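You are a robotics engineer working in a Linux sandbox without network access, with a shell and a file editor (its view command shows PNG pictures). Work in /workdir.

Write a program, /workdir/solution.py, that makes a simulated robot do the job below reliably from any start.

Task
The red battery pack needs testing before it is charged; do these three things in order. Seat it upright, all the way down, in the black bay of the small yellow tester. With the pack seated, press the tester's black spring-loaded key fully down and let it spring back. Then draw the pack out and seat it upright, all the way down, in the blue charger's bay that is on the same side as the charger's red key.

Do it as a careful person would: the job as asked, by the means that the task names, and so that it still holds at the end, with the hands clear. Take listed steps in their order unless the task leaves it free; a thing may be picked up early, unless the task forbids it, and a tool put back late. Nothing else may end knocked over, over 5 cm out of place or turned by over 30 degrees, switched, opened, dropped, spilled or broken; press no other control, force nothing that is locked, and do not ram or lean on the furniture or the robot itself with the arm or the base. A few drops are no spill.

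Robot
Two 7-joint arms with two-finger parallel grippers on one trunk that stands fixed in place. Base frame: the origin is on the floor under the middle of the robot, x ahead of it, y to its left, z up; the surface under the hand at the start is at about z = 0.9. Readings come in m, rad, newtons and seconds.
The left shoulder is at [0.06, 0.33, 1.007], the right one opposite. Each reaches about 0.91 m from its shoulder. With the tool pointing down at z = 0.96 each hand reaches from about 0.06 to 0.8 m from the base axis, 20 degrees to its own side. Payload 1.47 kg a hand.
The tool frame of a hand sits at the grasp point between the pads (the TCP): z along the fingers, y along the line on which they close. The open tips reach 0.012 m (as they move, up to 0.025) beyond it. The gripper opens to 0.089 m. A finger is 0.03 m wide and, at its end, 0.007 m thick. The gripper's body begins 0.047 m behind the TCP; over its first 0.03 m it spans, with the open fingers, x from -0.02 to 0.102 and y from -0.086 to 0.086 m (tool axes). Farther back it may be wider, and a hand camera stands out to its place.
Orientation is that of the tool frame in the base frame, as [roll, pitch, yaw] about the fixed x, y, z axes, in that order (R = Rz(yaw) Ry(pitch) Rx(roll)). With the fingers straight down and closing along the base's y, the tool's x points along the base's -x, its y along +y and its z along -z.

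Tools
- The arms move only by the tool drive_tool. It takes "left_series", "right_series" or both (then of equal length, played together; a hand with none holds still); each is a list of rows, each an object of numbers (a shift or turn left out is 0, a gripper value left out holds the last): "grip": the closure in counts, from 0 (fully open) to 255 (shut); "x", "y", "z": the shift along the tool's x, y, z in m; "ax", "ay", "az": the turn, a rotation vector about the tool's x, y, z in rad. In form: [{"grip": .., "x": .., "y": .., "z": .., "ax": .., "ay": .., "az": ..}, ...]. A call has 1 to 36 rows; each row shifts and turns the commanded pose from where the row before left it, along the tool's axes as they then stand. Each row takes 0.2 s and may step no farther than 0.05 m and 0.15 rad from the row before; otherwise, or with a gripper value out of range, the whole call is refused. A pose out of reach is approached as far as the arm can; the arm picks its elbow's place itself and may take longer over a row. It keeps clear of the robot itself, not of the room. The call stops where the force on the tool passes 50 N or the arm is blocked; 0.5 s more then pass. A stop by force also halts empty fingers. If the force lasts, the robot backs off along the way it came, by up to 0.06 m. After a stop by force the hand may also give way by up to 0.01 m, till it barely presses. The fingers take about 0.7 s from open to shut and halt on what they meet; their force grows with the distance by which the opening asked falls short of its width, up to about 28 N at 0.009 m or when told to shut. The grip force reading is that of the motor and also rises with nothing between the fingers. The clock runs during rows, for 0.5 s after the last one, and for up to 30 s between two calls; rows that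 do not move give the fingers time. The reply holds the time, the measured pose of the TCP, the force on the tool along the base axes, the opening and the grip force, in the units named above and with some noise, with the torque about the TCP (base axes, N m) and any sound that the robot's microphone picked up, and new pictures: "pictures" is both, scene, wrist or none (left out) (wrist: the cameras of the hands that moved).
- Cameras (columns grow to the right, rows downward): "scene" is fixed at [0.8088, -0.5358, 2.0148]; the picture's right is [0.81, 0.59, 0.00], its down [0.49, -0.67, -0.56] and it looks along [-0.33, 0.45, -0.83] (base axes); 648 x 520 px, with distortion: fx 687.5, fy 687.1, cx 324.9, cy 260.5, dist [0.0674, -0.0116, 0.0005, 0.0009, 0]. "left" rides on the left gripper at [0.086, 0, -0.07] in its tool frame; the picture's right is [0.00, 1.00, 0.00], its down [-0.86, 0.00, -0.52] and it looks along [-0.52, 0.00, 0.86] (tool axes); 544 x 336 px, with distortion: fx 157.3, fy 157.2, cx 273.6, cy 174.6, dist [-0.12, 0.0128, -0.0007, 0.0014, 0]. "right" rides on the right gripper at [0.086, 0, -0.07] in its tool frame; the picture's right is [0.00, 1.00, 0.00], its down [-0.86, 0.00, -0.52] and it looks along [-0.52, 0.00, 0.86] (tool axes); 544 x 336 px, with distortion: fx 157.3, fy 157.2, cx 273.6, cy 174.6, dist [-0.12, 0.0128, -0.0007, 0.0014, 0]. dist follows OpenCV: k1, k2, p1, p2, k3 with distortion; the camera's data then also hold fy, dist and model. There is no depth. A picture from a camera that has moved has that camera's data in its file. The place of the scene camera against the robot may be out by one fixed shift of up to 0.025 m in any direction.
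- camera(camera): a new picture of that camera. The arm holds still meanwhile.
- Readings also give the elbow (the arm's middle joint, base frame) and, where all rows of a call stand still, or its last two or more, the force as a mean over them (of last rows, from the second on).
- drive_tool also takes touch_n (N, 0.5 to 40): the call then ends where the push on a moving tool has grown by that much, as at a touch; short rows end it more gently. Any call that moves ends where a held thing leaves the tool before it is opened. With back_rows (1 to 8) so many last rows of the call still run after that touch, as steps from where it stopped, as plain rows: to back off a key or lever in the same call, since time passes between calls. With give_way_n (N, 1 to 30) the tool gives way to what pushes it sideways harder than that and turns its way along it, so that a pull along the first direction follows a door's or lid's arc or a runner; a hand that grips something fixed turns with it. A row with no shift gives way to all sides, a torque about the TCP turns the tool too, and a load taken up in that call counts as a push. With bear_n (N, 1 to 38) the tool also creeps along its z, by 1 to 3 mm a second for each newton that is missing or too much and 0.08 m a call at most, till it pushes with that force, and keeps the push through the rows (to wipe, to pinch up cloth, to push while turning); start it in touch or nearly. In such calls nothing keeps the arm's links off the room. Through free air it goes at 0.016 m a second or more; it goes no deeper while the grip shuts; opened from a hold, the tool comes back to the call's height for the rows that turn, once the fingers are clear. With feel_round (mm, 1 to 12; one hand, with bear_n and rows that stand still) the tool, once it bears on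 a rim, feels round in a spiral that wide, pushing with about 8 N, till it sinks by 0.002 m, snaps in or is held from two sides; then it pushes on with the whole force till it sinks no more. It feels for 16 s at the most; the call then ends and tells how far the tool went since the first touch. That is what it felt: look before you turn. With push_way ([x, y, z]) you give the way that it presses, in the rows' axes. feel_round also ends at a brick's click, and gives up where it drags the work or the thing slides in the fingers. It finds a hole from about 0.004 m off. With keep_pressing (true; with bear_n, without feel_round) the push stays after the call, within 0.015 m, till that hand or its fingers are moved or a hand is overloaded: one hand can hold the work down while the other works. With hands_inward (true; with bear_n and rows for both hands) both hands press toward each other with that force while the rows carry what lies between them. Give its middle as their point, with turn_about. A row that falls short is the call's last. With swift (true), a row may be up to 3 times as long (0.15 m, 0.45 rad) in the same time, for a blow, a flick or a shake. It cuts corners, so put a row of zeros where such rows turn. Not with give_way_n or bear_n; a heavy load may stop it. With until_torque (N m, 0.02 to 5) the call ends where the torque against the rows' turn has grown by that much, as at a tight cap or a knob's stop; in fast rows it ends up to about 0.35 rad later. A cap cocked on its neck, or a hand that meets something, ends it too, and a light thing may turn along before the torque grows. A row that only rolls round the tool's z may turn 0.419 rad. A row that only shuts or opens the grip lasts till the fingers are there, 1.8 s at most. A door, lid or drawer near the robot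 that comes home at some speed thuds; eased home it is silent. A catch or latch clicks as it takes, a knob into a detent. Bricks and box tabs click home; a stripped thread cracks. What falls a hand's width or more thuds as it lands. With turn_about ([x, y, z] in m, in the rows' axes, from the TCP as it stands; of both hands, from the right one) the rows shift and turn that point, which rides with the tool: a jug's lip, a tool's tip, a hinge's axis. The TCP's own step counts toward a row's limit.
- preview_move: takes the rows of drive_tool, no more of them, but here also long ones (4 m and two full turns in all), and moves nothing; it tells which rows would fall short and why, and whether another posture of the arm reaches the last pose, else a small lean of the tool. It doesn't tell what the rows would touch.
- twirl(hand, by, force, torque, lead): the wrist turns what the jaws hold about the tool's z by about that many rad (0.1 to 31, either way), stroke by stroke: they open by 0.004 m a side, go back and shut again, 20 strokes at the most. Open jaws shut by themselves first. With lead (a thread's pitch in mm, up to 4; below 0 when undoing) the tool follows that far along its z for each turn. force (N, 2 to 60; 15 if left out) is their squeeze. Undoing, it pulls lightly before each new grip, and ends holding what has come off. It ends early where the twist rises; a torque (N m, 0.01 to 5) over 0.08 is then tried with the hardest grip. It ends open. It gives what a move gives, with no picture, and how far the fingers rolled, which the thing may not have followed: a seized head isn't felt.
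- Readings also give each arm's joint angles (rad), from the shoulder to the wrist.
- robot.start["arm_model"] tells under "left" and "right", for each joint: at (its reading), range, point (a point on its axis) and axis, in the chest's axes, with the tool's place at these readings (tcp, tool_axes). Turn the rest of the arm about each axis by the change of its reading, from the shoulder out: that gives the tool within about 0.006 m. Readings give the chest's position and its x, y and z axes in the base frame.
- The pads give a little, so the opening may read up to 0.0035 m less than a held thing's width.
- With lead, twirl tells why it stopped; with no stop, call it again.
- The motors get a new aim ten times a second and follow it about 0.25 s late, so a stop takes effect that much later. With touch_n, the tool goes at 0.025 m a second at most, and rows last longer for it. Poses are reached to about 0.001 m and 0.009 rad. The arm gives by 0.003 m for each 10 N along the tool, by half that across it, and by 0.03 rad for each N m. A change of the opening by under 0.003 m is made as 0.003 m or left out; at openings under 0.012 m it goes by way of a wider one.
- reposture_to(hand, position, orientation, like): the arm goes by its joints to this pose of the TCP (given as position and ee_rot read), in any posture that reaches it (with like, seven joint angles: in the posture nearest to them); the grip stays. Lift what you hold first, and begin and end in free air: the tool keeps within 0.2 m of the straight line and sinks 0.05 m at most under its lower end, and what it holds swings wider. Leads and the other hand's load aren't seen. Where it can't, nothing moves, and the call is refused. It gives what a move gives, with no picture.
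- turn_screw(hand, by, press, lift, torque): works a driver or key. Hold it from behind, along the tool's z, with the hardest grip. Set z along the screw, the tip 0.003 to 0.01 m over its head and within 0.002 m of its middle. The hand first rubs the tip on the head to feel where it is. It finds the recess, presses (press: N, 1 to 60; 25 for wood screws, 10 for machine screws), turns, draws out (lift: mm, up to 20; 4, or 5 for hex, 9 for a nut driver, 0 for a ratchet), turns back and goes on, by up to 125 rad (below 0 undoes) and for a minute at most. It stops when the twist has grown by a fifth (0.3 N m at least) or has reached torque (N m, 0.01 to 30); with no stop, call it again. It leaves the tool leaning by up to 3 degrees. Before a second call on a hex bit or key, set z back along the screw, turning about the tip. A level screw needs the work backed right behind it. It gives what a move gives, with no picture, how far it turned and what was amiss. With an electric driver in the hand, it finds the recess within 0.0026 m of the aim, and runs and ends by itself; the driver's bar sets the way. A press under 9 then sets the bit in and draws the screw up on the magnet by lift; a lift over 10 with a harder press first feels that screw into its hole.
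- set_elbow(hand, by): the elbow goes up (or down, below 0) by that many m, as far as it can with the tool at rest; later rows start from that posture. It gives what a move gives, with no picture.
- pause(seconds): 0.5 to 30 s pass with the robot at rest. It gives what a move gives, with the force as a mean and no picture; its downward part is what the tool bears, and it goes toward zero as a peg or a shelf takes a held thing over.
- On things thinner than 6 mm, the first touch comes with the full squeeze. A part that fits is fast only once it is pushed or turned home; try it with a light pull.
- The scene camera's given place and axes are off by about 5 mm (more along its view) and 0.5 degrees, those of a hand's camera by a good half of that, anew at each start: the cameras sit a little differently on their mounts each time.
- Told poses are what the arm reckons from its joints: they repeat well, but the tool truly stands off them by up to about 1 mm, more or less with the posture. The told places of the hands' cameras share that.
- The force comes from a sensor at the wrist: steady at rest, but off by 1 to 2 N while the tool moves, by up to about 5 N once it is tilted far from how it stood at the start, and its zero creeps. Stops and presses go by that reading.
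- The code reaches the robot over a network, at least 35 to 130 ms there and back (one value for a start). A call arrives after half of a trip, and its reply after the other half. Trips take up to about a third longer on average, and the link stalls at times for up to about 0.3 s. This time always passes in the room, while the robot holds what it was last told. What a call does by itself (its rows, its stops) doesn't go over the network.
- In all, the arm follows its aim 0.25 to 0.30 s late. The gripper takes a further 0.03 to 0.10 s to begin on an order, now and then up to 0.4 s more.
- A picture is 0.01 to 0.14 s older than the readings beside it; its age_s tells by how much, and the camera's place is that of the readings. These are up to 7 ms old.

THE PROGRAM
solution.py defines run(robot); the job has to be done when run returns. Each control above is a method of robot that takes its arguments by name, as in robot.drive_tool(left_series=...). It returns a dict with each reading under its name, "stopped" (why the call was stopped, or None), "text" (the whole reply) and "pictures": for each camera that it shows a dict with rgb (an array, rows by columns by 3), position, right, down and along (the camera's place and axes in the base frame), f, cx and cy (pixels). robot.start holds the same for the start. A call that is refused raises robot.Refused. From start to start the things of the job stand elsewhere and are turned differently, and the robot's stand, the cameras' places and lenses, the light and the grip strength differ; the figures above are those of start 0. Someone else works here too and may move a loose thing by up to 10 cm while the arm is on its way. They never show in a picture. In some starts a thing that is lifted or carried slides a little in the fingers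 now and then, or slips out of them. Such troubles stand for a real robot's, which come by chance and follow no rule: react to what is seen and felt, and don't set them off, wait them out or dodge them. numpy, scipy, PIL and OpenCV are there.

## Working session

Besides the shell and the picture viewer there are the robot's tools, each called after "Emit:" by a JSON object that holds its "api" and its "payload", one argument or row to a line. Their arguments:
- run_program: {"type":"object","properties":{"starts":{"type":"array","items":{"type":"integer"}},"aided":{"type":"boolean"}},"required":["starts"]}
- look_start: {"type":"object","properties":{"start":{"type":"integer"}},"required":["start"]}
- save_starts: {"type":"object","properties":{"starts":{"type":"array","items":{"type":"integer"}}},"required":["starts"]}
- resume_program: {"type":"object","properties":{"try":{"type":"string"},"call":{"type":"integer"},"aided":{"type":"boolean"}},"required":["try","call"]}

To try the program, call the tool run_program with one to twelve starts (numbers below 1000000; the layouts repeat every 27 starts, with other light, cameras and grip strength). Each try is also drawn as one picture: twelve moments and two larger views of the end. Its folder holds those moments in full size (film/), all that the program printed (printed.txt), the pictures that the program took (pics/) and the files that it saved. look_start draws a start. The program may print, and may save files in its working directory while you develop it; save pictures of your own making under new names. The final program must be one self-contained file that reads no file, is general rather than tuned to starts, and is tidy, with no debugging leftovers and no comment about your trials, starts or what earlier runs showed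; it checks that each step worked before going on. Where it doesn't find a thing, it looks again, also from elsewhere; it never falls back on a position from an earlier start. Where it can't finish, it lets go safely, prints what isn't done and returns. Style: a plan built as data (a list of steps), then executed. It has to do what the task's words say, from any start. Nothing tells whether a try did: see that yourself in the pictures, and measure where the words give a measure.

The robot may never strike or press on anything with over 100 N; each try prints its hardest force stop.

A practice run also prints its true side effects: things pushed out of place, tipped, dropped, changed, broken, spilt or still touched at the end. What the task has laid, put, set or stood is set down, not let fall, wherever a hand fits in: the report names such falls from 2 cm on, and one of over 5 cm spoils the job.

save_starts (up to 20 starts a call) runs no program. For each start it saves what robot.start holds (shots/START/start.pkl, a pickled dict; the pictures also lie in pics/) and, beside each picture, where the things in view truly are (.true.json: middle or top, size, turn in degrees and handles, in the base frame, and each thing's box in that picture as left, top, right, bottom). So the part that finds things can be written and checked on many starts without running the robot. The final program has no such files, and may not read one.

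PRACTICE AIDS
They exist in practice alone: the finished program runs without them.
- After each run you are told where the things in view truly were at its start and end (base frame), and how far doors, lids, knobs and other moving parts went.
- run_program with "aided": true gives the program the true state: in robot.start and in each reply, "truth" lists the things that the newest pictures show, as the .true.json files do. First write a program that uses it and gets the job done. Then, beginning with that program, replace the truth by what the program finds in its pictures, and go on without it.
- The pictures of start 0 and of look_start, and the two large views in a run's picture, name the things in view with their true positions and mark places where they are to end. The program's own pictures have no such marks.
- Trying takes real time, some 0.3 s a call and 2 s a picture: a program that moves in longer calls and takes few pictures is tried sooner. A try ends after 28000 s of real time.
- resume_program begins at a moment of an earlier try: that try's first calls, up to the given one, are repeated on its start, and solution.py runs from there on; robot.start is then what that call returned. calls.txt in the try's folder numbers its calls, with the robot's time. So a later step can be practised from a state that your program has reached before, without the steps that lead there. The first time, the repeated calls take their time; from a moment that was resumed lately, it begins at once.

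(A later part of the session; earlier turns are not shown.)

Emit:
{"api": "run_program", "payload": {
  "starts": [297,298,299,300,301,302,303,304,305]
}}

```text
start 297: the program ran to its end; ended at 156 s after 103 calls; force stops 0; side effects: none; picture: runs/019_start297/film.png
truly, at the start (base frame, m): battery pack middle [0.34, -0.106, 0.932], turned 127.0 degrees; tester bay top [0.579, 0.062, 0.937], turned -90.0 degrees; test key middle [0.547, 0.028, 0.935], slid to -0.0 (shut 0.0, open 0.002); charger right bay top [0.728, 0.029, 0.947], turned -90.0 degrees; battery pack middle [0.4, -0.17, 0.932], turned -90.0 degrees; knurled shaft cap middle [0.495, -0.135, 0.942], turned -90.0 degrees; insulating tape middle [0.475, 0.05, 0.909], turned -90.0 degrees; knurled shaft cap middle [0.515, -0.075, 0.942], turned -90.0 degrees; brushless motor middle [0.495, -0.135, 0.922], turned -90.0 degrees; battery tester middle [0.565, 0.05, 0.929], turned -90.0 degrees; soldering iron cord middle [0.546, 0.211, 0.906]; brushless motor middle [0.515, -0.075, 0.922], turned -90.0 degrees; nut middle [0.605, -0.145, 0.907], turned -56.0 degrees; nut middle [0.605, -0.085, 0.907], turned -90.0 degrees; nut middle [0.617, -0.175, 0.907], turned -39.0 degrees; nut middle [0.617, -0.115, 0.907], turned -73.0 degrees
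truly, at the end (base frame, m): battery pack middle [0.728, 0.029, 0.979], turned -90.0 degrees; tester bay top [0.579, 0.062, 0.937], turned -90.0 degrees; test key middle [0.547, 0.028, 0.935], slid to -0.0 (shut 0.0, open 0.002); charger right bay top [0.728, 0.029, 0.947], turned -90.0 degrees; insulating tape middle [0.475, 0.05, 0.909], turned -90.0 degrees; soldering iron cord middle [0.546, 0.211, 0.906]; battery tester middle [0.565, 0.05, 0.929], turned -90.0 degrees; temperature dial middle [0.679, 0.202, 0.929], turned to 90.0 degrees (shut 0.0, open 270.0); knurled shaft cap middle [0.515, -0.075, 0.942], turned -90.0 degrees; brushless motor middle [0.515, -0.075, 0.922], turned -90.0 degrees; soldering iron middle [0.706, 0.285, 0.936], turned -90.0 degrees; circuit board middle [0.57, 0.365, 0.905], turned -96.0 degrees; battery charger middle [0.72, 0.055, 0.934], turned -90.0 degrees; soldering station middle [0.75, 0.18, 0.943], turned -90.0 degrees; knurled shaft cap middle [0.495, -0.135, 0.942], turned -90.0 degrees; nail brush middle [0.475, 0.42, 0.917], turned -86.0 degrees
truly, parts that move: test key slides from 0 (shut) to 2 (open) mm: -0 at the start, -0 to 2 on the way, -0 at the end; temperature dial turns from 0 (shut) to 270 (open) degrees: 90 at the start, 90 to 90 on the way, 90 at the end; charger power key slides from 0 (shut) to 2 (open) mm: -0 at the start, -0 to -0 on the way, -0 at the end; soldering station power key slides from 0 (shut) to 2 (open) mm: -0 at the start, -0 to -0 on the way, -0 at the end; front sensor cable third length turns from 0 (shut) to 100 (open) degrees: -0 at the start, -0 to -0 on the way, -0 at the end; black jumper wire fourth length turns from 0 (shut) to 100 (open) degrees: 0 at the start, 0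 to 0 on the way, 0 at the end; red jumper wire third length turns from 0 (shut) to 100 (open) degrees: -0.1 at the start, -0.1 to -0.1 on the way, -0.1 at the end
Done: the pack is tested and seated in the charger.

start 298: the program ran to its end; ended at 140 s after 102 calls; force stops 0; side effects: none; picture: runs/019_start298/film.png
truly, at the start (base frame, m): battery pack middle [0.342, 0.191, 0.932], turned -131.0 degrees; tester bay top [0.579, 0.062, 0.937], turned -90.0 degrees; test key middle [0.547, 0.028, 0.935], slid to -0.0 (shut 0.0, open 0.002); charger right bay top [0.728, 0.029, 0.947], turned -90.0 degrees; soldering iron cord middle [0.546, 0.211, 0.906]; battery pack middle [0.4, -0.17, 0.932], turned -90.0 degrees; nail brush middle [0.475, 0.42, 0.917], turned -86.0 degrees; insulating tape middle [0.475, 0.05, 0.909], turned -90.0 degrees; knurled shaft cap middle [0.495, -0.135, 0.942], turned -90.0 degrees; knurled shaft cap middle [0.515, -0.075, 0.942], turned -90.0 degrees; circuit board middle [0.57, 0.365, 0.905], turned -96.0 degrees; battery tester middle [0.565, 0.05, 0.929], turned -90.0 degrees; brushless motor middle [0.495, -0.135, 0.922], turned -90.0 degrees; brushless motor middle [0.515, -0.075, 0.922], turned -90.0 degrees; temperature dial middle [0.679, 0.202, 0.929], turned to 90.0 degrees (shut 0.0, open 270.0); circuit board middle [0.56, 0.435, 0.905], turned -89.0 degrees
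truly, at the end (base frame, m): battery pack middle [0.729, 0.029, 0.979], turned -91.0 degrees; tester bay top [0.579, 0.062, 0.937], turned -90.0 degrees; test key middle [0.547, 0.028, 0.935], slid to -0.0 (shut 0.0, open 0.002); charger right bay top [0.728, 0.029, 0.947], turned -90.0 degrees; soldering iron cord middle [0.546, 0.211, 0.906]; insulating tape middle [0.475, 0.05, 0.909], turned -90.0 degrees; battery tester middle [0.565, 0.05, 0.929], turned -90.0 degrees; knurled shaft cap middle [0.515, -0.075, 0.942], turned -90.0 degrees; brushless motor middle [0.515, -0.075, 0.922], turned -90.0 degrees; soldering iron middle [0.706, 0.285, 0.936], turned -90.0 degrees; circuit board middle [0.57, 0.365, 0.905], turned -96.0 degrees; soldering station middle [0.75, 0.18, 0.943], turned -90.0 degrees; battery charger middle [0.72, 0.055, 0.934], turned -90.0 degrees; nail brush middle [0.475, 0.42, 0.917], turned -86.0 degrees; knurled shaft cap middle [0.495, -0.135, 0.942], turned -90.0 degrees; foam wrist rest middle [0.494, -0.496, 0.913]
truly, parts that move: test key slides from 0 (shut) to 2 (open) mm: -0 at the start, -0 to 2 on the way, -0 at the end; temperature dial turns from 0 (shut) to 270 (open) degrees: 90 at the start, 90 to 90 on the way, 90 at the end; soldering station power key slides from 0 (shut) to 2 (open) mm: -0 at the start, -0 to -0 on the way, -0 at the end; charger power key slides from 0 (shut) to 2 (open) mm: -0 at the start, -0 to -0 on the way, -0 at the end
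Done: the pack is tested and seated in the charger.

start 299: the program ran to its end; ended at 307 s after 202 calls; force stops 0; side effects: none; picture: runs/019_start299/film.png
truly, at the start (base frame, m): battery pack middle [0.286, -0.012, 0.932], turned -142.0 degrees; tester bay top [0.629, 0.012, 0.937], turned -90.0 degrees; test key middle [0.597, -0.022, 0.935], slid to -0.0 (shut 0.0, open 0.002); charger right bay top [0.778, -0.021, 0.947], turned -90.0 degrees; battery pack middle [0.45, -0.22, 0.932], turned -90.0 degrees; knurled shaft cap middle [0.545, -0.185, 0.942], turned -90.0 degrees; knurled shaft cap middle [0.565, -0.125, 0.942], turned -90.0 degrees; brushless motor middle [0.545, -0.185, 0.922], turned -90.0 degrees; insulating tape middle [0.525, 0.0, 0.909], turned -90.0 degrees; brushless motor middle [0.565, -0.125, 0.922], turned -90.0 degrees; soldering iron cord middle [0.596, 0.161, 0.906]; nail brush middle [0.525, 0.37, 0.917], turned -86.0 degrees; battery tester middle [0.615, 0.0, 0.929], turned -90.0 degrees
truly, at the end (base frame, m): battery pack middle [0.777, -0.02, 0.979], turned -89.0 degrees; tester bay top [0.629, 0.012, 0.937], turned -90.0 degrees; test key middle [0.597, -0.022, 0.935], slid to -0.0 (shut 0.0, open 0.002); charger right bay top [0.778, -0.021, 0.947], turned -90.0 degrees; knurled shaft cap middle [0.545, -0.185, 0.942], turned -90.0 degrees; knurled shaft cap middle [0.565, -0.125, 0.942], turned -90.0 degrees; battery pack middle [0.45, -0.22, 0.932], turned -90.0 degrees; brushless motor middle [0.545, -0.185, 0.922], turned -90.0 degrees; brushless motor middle [0.565, -0.125, 0.922], turned -90.0 degrees; insulating tape middle [0.525, 0.0, 0.909], turned -90.0 degrees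; nut middle [0.655, -0.135, 0.907], turned -90.0 degrees; nut middle [0.655, -0.195, 0.907], turned -56.0 degrees; nut middle [0.667, -0.165, 0.907], turned -73.0 degrees; battery tester middle [0.615, 0.0, 0.929], turned -90.0 degrees; nut middle [0.667, -0.225, 0.907], turned -39.0 degrees; hex key middle [0.72, -0.17, 0.905], turned -80.0 degrees
truly, parts that move: test key slides from 0 (shut) to 2 (open) mm: -0 at the start, -0 to 2 on the way, -0 at the end; soldering station power key slides from 0 (shut) to 2 (open) mm: -0 at the start, -0 to -0 on the way, -0 at the end; temperature dial turns from 0 (shut) to 270 (open) degrees: 90 at the start, 90 to 90 on the way, 90 at the end; charger power key slides from 0 (shut) to 2 (open) mm: -0 at the start, -0 to -0 on the way, -0 at the end
Setback (seat the pack in the tester): stopped in row 6 (right hand): the held thing left the tool; the commanded pose is now the measured one
Setback (seat the pack in the tester): the pack had to be set down anew
Done: the pack is tested and seated in the charger.

start 300: the program ran to its end; ended at 204 s after 155 calls; force stops 0; side effects: none; picture: runs/019_start300/film.png
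truly, at the start (base frame, m): battery pack middle [0.431, 0.099, 0.932], turned -148.0 degrees; tester bay top [0.629, 0.062, 0.937], turned -90.0 degrees; test key middle [0.597, 0.028, 0.935], slid to -0.0 (shut 0.0, open 0.002); charger right bay top [0.778, 0.029, 0.947], turned -90.0 degrees; battery pack middle [0.45, -0.17, 0.932], turned -90.0 degrees; knurled shaft cap middle [0.545, -0.135, 0.942], turned -90.0 degrees; insulating tape middle [0.525, 0.05, 0.909], turned -90.0 degrees; knurled shaft cap middle [0.565, -0.075, 0.942], turned -90.0 degrees; nail brush middle [0.525, 0.42, 0.917], turned -86.0 degrees; soldering iron cord middle [0.596, 0.211, 0.906]; brushless motor middle [0.545, -0.135, 0.922], turned -90.0 degrees; brushless motor middle [0.565, -0.075, 0.922], turned -90.0 degrees; battery tester middle [0.615, 0.05, 0.929], turned -90.0 degrees
truly, at the end (base frame, m): battery pack middle [0.779, 0.029, 0.979], turned -90.0 degrees; tester bay top [0.629, 0.062, 0.937], turned -90.0 degrees; test key middle [0.597, 0.028, 0.935], slid to -0.0 (shut 0.0, open 0.002); charger right bay top [0.778, 0.029, 0.947], turned -90.0 degrees; insulating tape middle [0.525, 0.05, 0.909], turned -90.0 degrees; soldering iron cord middle [0.596, 0.211, 0.906]; battery tester middle [0.615, 0.05, 0.929], turned -90.0 degrees; knurled shaft cap middle [0.565, -0.075, 0.942], turned -90.0 degrees; brushless motor middle [0.565, -0.075, 0.922], turned -90.0 degrees; nail brush middle [0.525, 0.42, 0.917], turned -86.0 degrees; circuit board middle [0.62, 0.365, 0.905], turned -96.0 degrees; knurled shaft cap middle [0.545, -0.135, 0.942], turned -90.0 degrees; soldering iron middle [0.756, 0.285, 0.936], turned -90.0 degrees; brushless motor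 middle [0.545, -0.135, 0.922], turned -90.0 degrees; nut middle [0.655, -0.085, 0.907], turned -90.0 degrees; battery charger middle [0.77, 0.055, 0.934], turned -90.0 degrees
truly, parts that move: test key slides from 0 (shut) to 2 (open) mm: -0 at the start, -0 to 2 on the way, -0 at the end; soldering station power key slides from 0 (shut) to 2 (open) mm: -0 at the start, -0 to -0 on the way, -0 at the end; temperature dial turns from 0 (shut) to 270 (open) degrees: 90 at the start, 90 to 90 on the way, 90 at the end; charger power key slides from 0 (shut) to 2 (open) mm: -0 at the start, -0 to -0 on the way, -0 at the end; third motor phase lead third length turns from 0 (shut) to 100 (open) degrees: -0 at the start, -0 to -0 on the way, -0 at the end
Setback (seat the pack in the tester): stopped in row 5 (left hand): the held thing left the tool; the commanded pose is now the measured one
Done: the pack is tested and seated in the charger.

start 301: the program ran to its end; ended at 722 s after 454 calls; force stops 0; side effects: none; picture: runs/019_start301/film.png
truly, at the start (base frame, m): battery pack middle [0.298, -0.077, 0.932], turned 78.0 degrees; tester bay top [0.629, 0.062, 0.937], turned -90.0 degrees; test key middle [0.597, 0.028, 0.935], slid to -0.0 (shut 0.0, open 0.002); charger right bay top [0.778, 0.029, 0.947], turned -90.0 degrees; battery pack middle [0.45, -0.17, 0.932], turned -90.0 degrees; knurled shaft cap middle [0.545, -0.135, 0.942], turned -90.0 degrees; brushless motor middle [0.545, -0.135, 0.922], turned -90.0 degrees; knurled shaft cap middle [0.565, -0.075, 0.942], turned -90.0 degrees; brushless motor middle [0.565, -0.075, 0.922], turned -90.0 degrees; insulating tape middle [0.525, 0.05, 0.909], turned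 -90.0 degrees; soldering iron cord middle [0.596, 0.211, 0.906]; battery tester middle [0.615, 0.05, 0.929], turned -90.0 degrees; nut middle [0.655, -0.145, 0.907], turned -56.0 degrees; nut middle [0.655, -0.085, 0.907], turned -90.0 degrees; nut middle [0.667, -0.175, 0.907], turned -39.0 degrees; nut middle [0.667, -0.115, 0.907], turned -73.0 degrees
truly, at the end (base frame, m): battery pack middle [0.778, 0.029, 0.979], turned -90.0 degrees; tester bay top [0.629, 0.062, 0.937], turned -90.0 degrees; test key middle [0.597, 0.028, 0.935], slid to -0.0 (shut 0.0, open 0.002); charger right bay top [0.778, 0.029, 0.947], turned -90.0 degrees; insulating tape middle [0.525, 0.05, 0.909], turned -90.0 degrees; soldering iron cord middle [0.596, 0.211, 0.906]; battery tester middle [0.615, 0.05, 0.929], turned -90.0 degrees; knurled shaft cap middle [0.565, -0.075, 0.942], turned -90.0 degrees; brushless motor middle [0.565, -0.075, 0.922], turned -90.0 degrees; nail brush middle [0.525, 0.42, 0.917], turned -86.0 degrees; circuit board middle [0.62, 0.365, 0.905], turned -96.0 degrees; knurled shaft cap middle [0.545, -0.135, 0.942], turned -90.0 degrees; soldering iron middle [0.756, 0.285, 0.936], turned -90.0 degrees; brushless motor middle [0.545, -0.135, 0.922], turned -90.0 degrees; nut middle [0.655, -0.085, 0.907], turned -90.0 degrees; battery charger middle [0.77, 0.055, 0.934], turned -90.0 degrees
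truly, parts that move: test key slides from 0 (shut) to 2 (open) mm: -0 at the start, -0 to 2 on the way, -0 at the end; third motor phase lead third length turns from 0 (shut) to 100 (open) degrees: -0 at the start, -0 to -0 on the way, -0 at the end; temperature dial turns from 0 (shut) to 270 (open) degrees: 90 at the start, 90 to 90 on the way, 90 at the end; front sensor cable third length turns from 0 (shut) to 100 (open) degrees: -0 at the start, -0 to -0 on the way, -0 at the end; battery lead third length turns from 0 (shut) to 100 (open) degrees: -0 at the start, -0 to -0 on the way, -0 at the end; black jumper wire fourth length turns from 0 (shut) to 100 (open) degrees: 0 at the start, 0 to 0 on the way, 0 at the end; soldering station power key slides from 0 (shut) to 2 (open) mm: -0 at the start, -0 to -0 on the way, -0 at the end; charger power key slides from 0 (shut) to 2 (open) mm: -0 at the start, -0 to -0 on the way, -0 at the end
Setback (seat the pack in the tester): stopped in row 5 (right hand): the held thing left the tool; the commanded pose is now the measured one
Setback (seat the pack in the tester): the pack had to be set down anew
Setback (seat the pack in the tester): stopped in row 9 (right hand): the held thing left the tool; the commanded pose is now the measured one
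Setback (seat the pack in the tester): stopped in row 15 (left hand): the held thing left the tool; the commanded pose is now the measured one
Setback (seat the pack in the tester): stopped in row 5 (left hand): the held thing left the tool; the commanded pose is now the measured one
Setback (seat the pack in the tester): stopped in row 6 (left hand): the held thing left the tool; the commanded pose is now the measured one
Setback (seat the pack in the tester): the pack had to be set down anew
Done: the pack is tested and seated in the charger.

start 302: the program ran to its end; ended at 139 s after 101 calls; force stops 0; side effects: none; picture: runs/019_start302/film.png
truly, at the start (base frame, m): battery pack middle [0.498, 0.058, 0.932], turned 144.0 degrees; tester bay top [0.679, 0.112, 0.937], turned -90.0 degrees; test key middle [0.647, 0.078, 0.935], slid to -0.0 (shut 0.0, open 0.002); charger right bay top [0.828, 0.079, 0.947], turned -90.0 degrees; battery pack middle [0.5, -0.12, 0.932], turned -90.0 degrees; knurled shaft cap middle [0.595, -0.085, 0.942], turned -90.0 degrees; insulating tape middle [0.575, 0.1, 0.909], turned -90.0 degrees; knurled shaft cap middle [0.615, -0.025, 0.942], turned -90.0 degrees; brushless motor middle [0.595, -0.085, 0.922], turned -90.0 degrees
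truly, at the end (base frame, m): battery pack middle [0.829, 0.08, 0.979], turned -91.0 degrees; tester bay top [0.679, 0.112, 0.937], turned -90.0 degrees; test key middle [0.647, 0.078, 0.935], slid to -0.0 (shut 0.0, open 0.002); charger right bay top [0.828, 0.079, 0.947], turned -90.0 degrees; insulating tape middle [0.575, 0.1, 0.909], turned -90.0 degrees; battery tester middle [0.665, 0.1, 0.929], turned -90.0 degrees; knurled shaft cap middle [0.615, -0.025, 0.942], turned -90.0 degrees; soldering iron cord middle [0.646, 0.261, 0.906]; brushless motor middle [0.615, -0.025, 0.922], turned -90.0 degrees; knurled shaft cap middle [0.595, -0.085, 0.942], turned -90.0 degrees; battery pack middle [0.5, -0.12, 0.932], turned -90.0 degrees; brushless motor middle [0.595, -0.085, 0.922], turned -90.0 degrees; nut middle [0.705, -0.035, 0.907], turned -90.0 degrees; soldering station power key middle [0.788, 0.21, 0.941], slid to -0.0 (shut 0.0, open 0.002); charger power key middle [0.778, 0.071, 0.921], slid to -0.0 (shut 0.0, open 0.002); temperature dial middle [0.779, 0.252, 0.929], turned to 90.0 degrees (shut 0.0, open 270.0)
truly, parts that move: test key slides from 0 (shut) to 2 (open) mm: -0 at the start, -0 to 2 on the way, -0 at the end; soldering station power key slides from 0 (shut) to 2 (open) mm: -0 at the start, -0 to -0 on the way, -0 at the end; charger power key slides from 0 (shut) to 2 (open) mm: -0 at the start, -0 to -0 on the way, -0 at the end; temperature dial turns from 0 (shut) to 270 (open) degrees: 90 at the start, 90 to 90 on the way, 90 at the end
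Done: the pack is tested and seated in the charger.

start 303: the program ran to its end; ended at 142 s after 104 calls; force stops 0; side effects: none; picture: runs/019_start303/film.png
truly, at the start (base frame, m): battery pack middle [0.301, 0.034, 0.932], turned -112.0 degrees; tester bay top [0.579, 0.062, 0.937], turned -90.0 degrees; test key middle [0.547, 0.028, 0.935], slid to -0.0 (shut 0.0, open 0.002); charger right bay top [0.728, 0.029, 0.947], turned -90.0 degrees; insulating tape middle [0.475, 0.05, 0.909], turned -90.0 degrees; battery pack middle [0.4, -0.17, 0.932], turned -90.0 degrees; soldering iron cord middle [0.546, 0.211, 0.906]; knurled shaft cap middle [0.495, -0.135, 0.942], turned -90.0 degrees; battery tester middle [0.565, 0.05, 0.929], turned -90.0 degrees; knurled shaft cap middle [0.515, -0.075, 0.942], turned -90.0 degrees; brushless motor middle [0.495, -0.135, 0.922], turned -90.0 degrees; brushless motor middle [0.515, -0.075, 0.922], turned -90.0 degrees; nail brush middle [0.475, 0.42, 0.917], turned -86.0 degrees; circuit board middle [0.57, 0.365, 0.905], turned -96.0 degrees; soldering iron middle [0.706, 0.285, 0.936], turned -90.0 degrees
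truly, at the end (base frame, m): battery pack middle [0.728, 0.029, 0.979], turned -90.0 degrees; tester bay top [0.579, 0.062, 0.937], turned -90.0 degrees; test key middle [0.547, 0.028, 0.935], slid to -0.0 (shut 0.0, open 0.002); charger right bay top [0.728, 0.029, 0.947], turned -90.0 degrees; soldering iron cord middle [0.546, 0.211, 0.906]; insulating tape middle [0.475, 0.05, 0.909], turned -90.0 degrees; battery tester middle [0.565, 0.05, 0.929], turned -90.0 degrees; knurled shaft cap middle [0.515, -0.075, 0.942], turned -90.0 degrees; brushless motor middle [0.515, -0.075, 0.922], turned -90.0 degrees; soldering iron middle [0.706, 0.285, 0.936], turned -90.0 degrees; circuit board middle [0.57, 0.365, 0.905], turned -96.0 degrees; soldering station middle [0.75, 0.18, 0.943], turned -90.0 degrees; battery charger middle [0.72, 0.055, 0.934], turned -90.0 degrees; nail brush middle [0.475, 0.42, 0.917], turned -86.0 degrees; foam wrist rest middle [0.494, -0.496, 0.913]; knurled shaft cap middle [0.495, -0.135, 0.942], turned -90.0 degrees
truly, parts that move: test key slides from 0 (shut) to 2 (open) mm: -0 at the start, -0 to 2 on the way, -0 at the end; soldering station power key slides from 0 (shut) to 2 (open) mm: -0 at the start, -0 to -0 on the way, -0 at the end; temperature dial turns from 0 (shut) to 270 (open) degrees: 90 at the start, 90 to 90 on the way, 90 at the end; battery lead third length turns from 0 (shut) to 100 (open) degrees: -0 at the start, -0 to -0 on the way, -0 at the end; charger power key slides from 0 (shut) to 2 (open) mm: -0 at the start, -0 to -0 on the way, -0 at the end
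Done: the pack is tested and seated in the charger.

start 304: the program ran to its end; ended at 148 s after 100 calls; force stops 0; side effects: none; picture: runs/019_start304/film.png
truly, at the start (base frame, m): battery pack middle [0.278, -0.033, 0.932], turned 113.0 degrees; tester bay top [0.579, 0.112, 0.937], turned -90.0 degrees; test key middle [0.547, 0.078, 0.935], slid to -0.0 (shut 0.0, open 0.002); charger right bay top [0.728, 0.079, 0.947], turned -90.0 degrees; battery pack middle [0.4, -0.12, 0.932], turned -90.0 degrees; knurled shaft cap middle [0.495, -0.085, 0.942], turned -90.0 degrees; brushless motor middle [0.495, -0.085, 0.922], turned -90.0 degrees; knurled shaft cap middle [0.515, -0.025, 0.942], turned -90.0 degrees; brushless motor middle [0.515, -0.025, 0.922], turned -90.0 degrees; insulating tape middle [0.475, 0.1, 0.909], turned -90.0 degrees; nut middle [0.605, -0.095, 0.907], turned -56.0 degrees; nut middle [0.617, -0.125, 0.907], turned -39.0 degrees; nut middle [0.605, -0.035, 0.907], turned -90.0 degrees; nut middle [0.617, -0.065, 0.907], turned -73.0 degrees; soldering iron cord middle [0.546, 0.261, 0.906]; third motor phase lead third length middle [0.727, -0.265, 1.047], turned to -0.0 degrees (shut 0.0, open 100.0)
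truly, at the end (base frame, m): battery pack middle [0.729, 0.079, 0.979], turned -89.0 degrees; tester bay top [0.579, 0.112, 0.937], turned -90.0 degrees; test key middle [0.547, 0.078, 0.935], slid to -0.0 (shut 0.0, open 0.002); charger right bay top [0.728, 0.079, 0.947], turned -90.0 degrees; insulating tape middle [0.475, 0.1, 0.909], turned -90.0 degrees; battery tester middle [0.565, 0.1, 0.929], turned -90.0 degrees; soldering iron cord middle [0.546, 0.261, 0.906]; knurled shaft cap middle [0.515, -0.025, 0.942], turned -90.0 degrees; brushless motor middle [0.515, -0.025, 0.922], turned -90.0 degrees; knurled shaft cap middle [0.495, -0.085, 0.942], turned -90.0 degrees; nut middle [0.605, -0.035, 0.907], turned -90.0 degrees; brushless motor middle [0.495, -0.085, 0.922], turned -90.0 degrees; battery charger middle [0.72, 0.105, 0.934], turned -90.0 degrees; foam wrist rest middle [0.494, -0.446, 0.913]; soldering station middle [0.75, 0.23, 0.943], turned -90.0 degrees; nut middle [0.617, -0.065, 0.907], turned -73.0 degrees
truly, parts that move: test key slides from 0 (shut) to 2 (open) mm: -0 at the start, -0 to 2 on the way, -0 at the end; third motor phase lead third length turns from 0 (shut) to 100 (open) degrees: -0 at the start, -0 to -0 on the way, -0 at the end; temperature dial turns from 0 (shut) to 270 (open) degrees: 90 at the start, 90 to 90 on the way, 90 at the end; soldering station power key slides from 0 (shut) to 2 (open) mm: -0 at the start, -0 to -0 on the way, -0 at the end; battery lead third length turns from 0 (shut) to 100 (open) degrees: -0 at the start, -0 to -0 on the way, -0 at the end; charger power key slides from 0 (shut) to 2 (open) mm: -0 at the start, -0 to -0 on the way, -0 at the end
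Done: the pack is tested and seated in the charger.

start 305: the program ran to its end; ended at 148 s after 106 calls; force stops 0; side effects: none; picture: runs/019_start305/film.png
truly, at the start (base frame, m): battery pack middle [0.419, 0.069, 0.932], turned -75.0 degrees; tester bay top [0.629, 0.012, 0.937], turned -90.0 degrees; test key middle [0.597, -0.022, 0.935], slid to -0.0 (shut 0.0, open 0.002); charger right bay top [0.778, -0.021, 0.947], turned -90.0 degrees; battery pack middle [0.45, -0.22, 0.932], turned -90.0 degrees; knurled shaft cap middle [0.545, -0.185, 0.942], turned -90.0 degrees; knurled shaft cap middle [0.565, -0.125, 0.942], turned -90.0 degrees; brushless motor middle [0.545, -0.185, 0.922], turned -90.0 degrees; brushless motor middle [0.565, -0.125, 0.922], turned -90.0 degrees; insulating tape middle [0.525, 0.0, 0.909], turned -90.0 degrees; battery tester middle [0.615, 0.0, 0.929], turned -90.0 degrees; nut middle [0.655, -0.135, 0.907], turned -90.0 degrees; soldering iron cord middle [0.596, 0.161, 0.906]; nut middle [0.655, -0.195, 0.907], turned -56.0 degrees; nut middle [0.667, -0.165, 0.907], turned -73.0 degrees; nut middle [0.667, -0.225, 0.907], turned -39.0 degrees
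truly, at the end (base frame, m): battery pack middle [0.778, -0.02, 0.979], turned -89.0 degrees; tester bay top [0.629, 0.012, 0.937], turned -90.0 degrees; test key middle [0.597, -0.022, 0.935], slid to -0.0 (shut 0.0, open 0.002); charger right bay top [0.778, -0.021, 0.947], turned -90.0 degrees; knurled shaft cap middle [0.545, -0.185, 0.942], turned -90.0 degrees; knurled shaft cap middle [0.565, -0.125, 0.942], turned -90.0 degrees; battery pack middle [0.45, -0.22, 0.932], turned -90.0 degrees; brushless motor middle [0.545, -0.185, 0.922], turned -90.0 degrees; brushless motor middle [0.565, -0.125, 0.922], turned -90.0 degrees; insulating tape middle [0.525, 0.0, 0.909], turned -90.0 degrees; nut middle [0.655, -0.135, 0.907], turned -90.0 degrees; nut middle [0.655, -0.195, 0.907], turned -56.0 degrees; nut middle [0.667, -0.165, 0.907], turned -73.0 degrees; battery tester middle [0.615, 0.0, 0.929], turned -90.0 degrees; nut middle [0.667, -0.225, 0.907], turned -39.0 degrees; hex key middle [0.72, -0.17, 0.905], turned -80.0 degrees
truly, parts that move: test key slides from 0 (shut) to 2 (open) mm: -0 at the start, -0 to 2 on the way, -0 at the end; temperature dial turns from 0 (shut) to 270 (open) degrees: 90 at the start, 90 to 90 on the way, 90 at the end; soldering station power key slides from 0 (shut) to 2 (open) mm: -0 at the start, -0 to -0 on the way, -0 at the end; charger power key slides from 0 (shut) to 2 (open) mm: -0 at the start, -0 to -0 on the way, -0 at the end
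Done: the pack is tested and seated in the charger.
```

View /workdir/runs/019_start301/film.png

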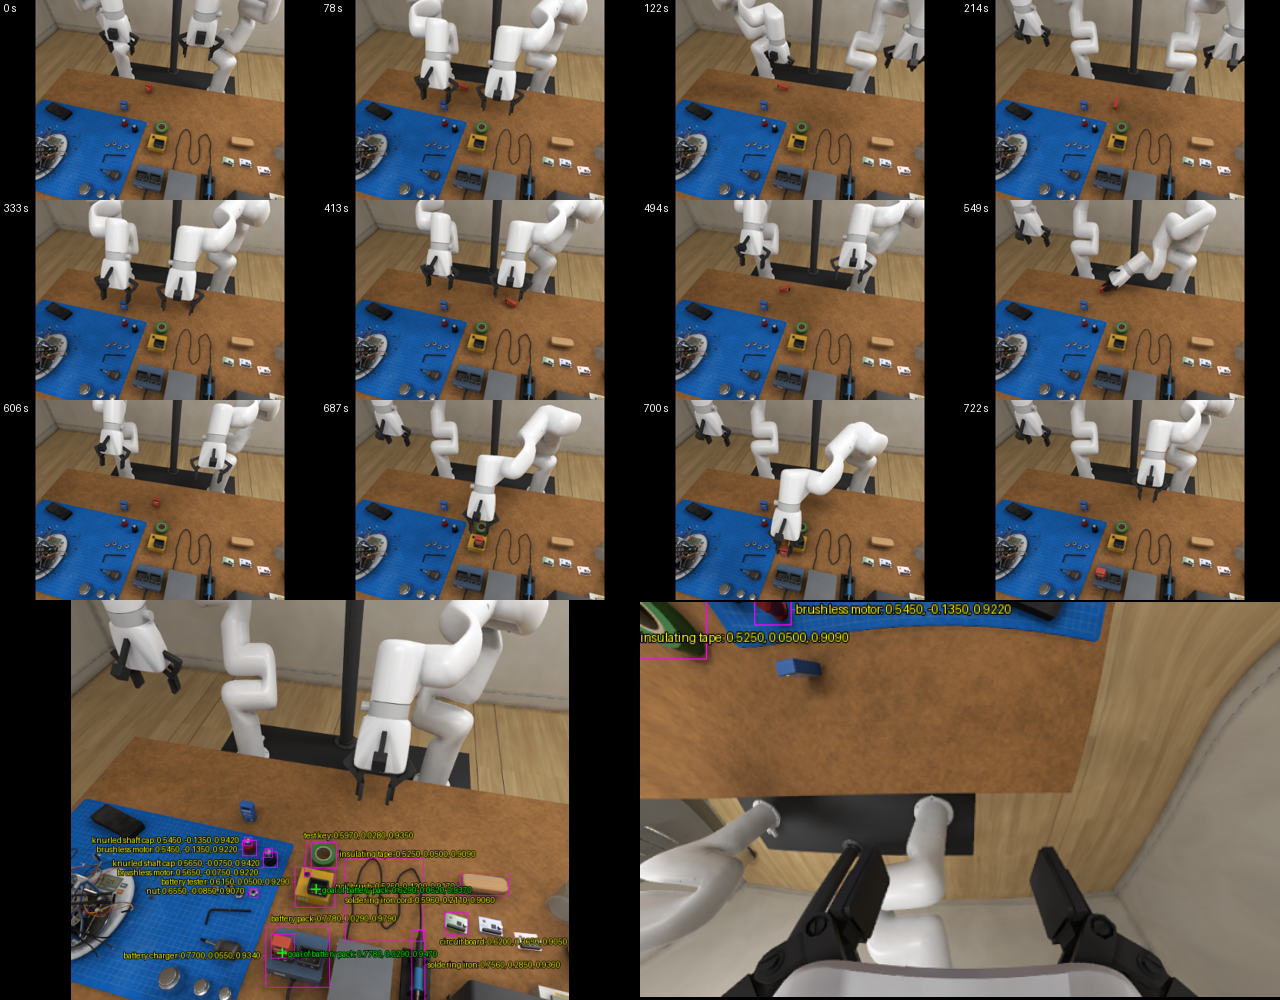

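```bash
cd /workdir; for r in runs/019*; do echo $r $(grep -c SHORT $r/notes.txt) $(grep -c LEANT $r/notes.txt) $(grep -c " e 1.0\| e 0\." $r/notes.txt) $(grep -c "False" $r/notes.txt); done; grep "held thing left\|thud" runs/019_start301/notes.txt | cut -c1-220
```

```text
runs/019_start297 0 0 0 0
runs/019_start298 0 0 0 0
runs/019_start299 0 0 0 0
runs/019_start300 0 0 0 0
runs/019_start301 0 0 0 0
runs/019_start302 0 0 0 0
runs/019_start303 0 0 0 0
runs/019_start304 0 0 0 0
runs/019_start305 0 0 0 0
[35 60.1] seat>fetch>take_for_seating>take>rise>lift>move r [ 299.7  -77.7 1039.3] F [0.1, -0.3, 0.1] w 0.0 q7 -2.227 e 1.3  stopped in row 5 (right hand): the held thing left the tool; the comma  
[144 240.7] seat>fetch>set_down>fly r [ 377.2    5.  1064.6] F [0.7, -0.2, -0.2] w 0.0 q7 1.457 e 1.29 thud stopped in row 9 (right hand): the held thing left the tool; the comma  
[195 319.6] seat>fetch>set_down>fly l [ 382.1  -23.  1065.2] F [0.2, -0.1, -0.5] w 0.0 q7 -0.559 e 1.3 thud stopped in row 15 (left hand): the held thing left the tool; the comma  
[241 392.4] seat>fetch>take_anyhow>take>rise>lift>move l [ 337.4  166.9 1019.3] F [-0.3, 0.0, -0.4] w 0.0 q7 -0.922 e 1.29  stopped in row 5 (left hand): the held thing left the tool; the comman  
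[288 479.2] seat>fetch>set_down>fly l [ 385.6    6.3 1064.8] F [0.3, -0.1, -0.3] w 0.0003 q7 1.894 e 1.3 thud stopped in row 6 (left hand): the held thing left the tool; the comman  
```

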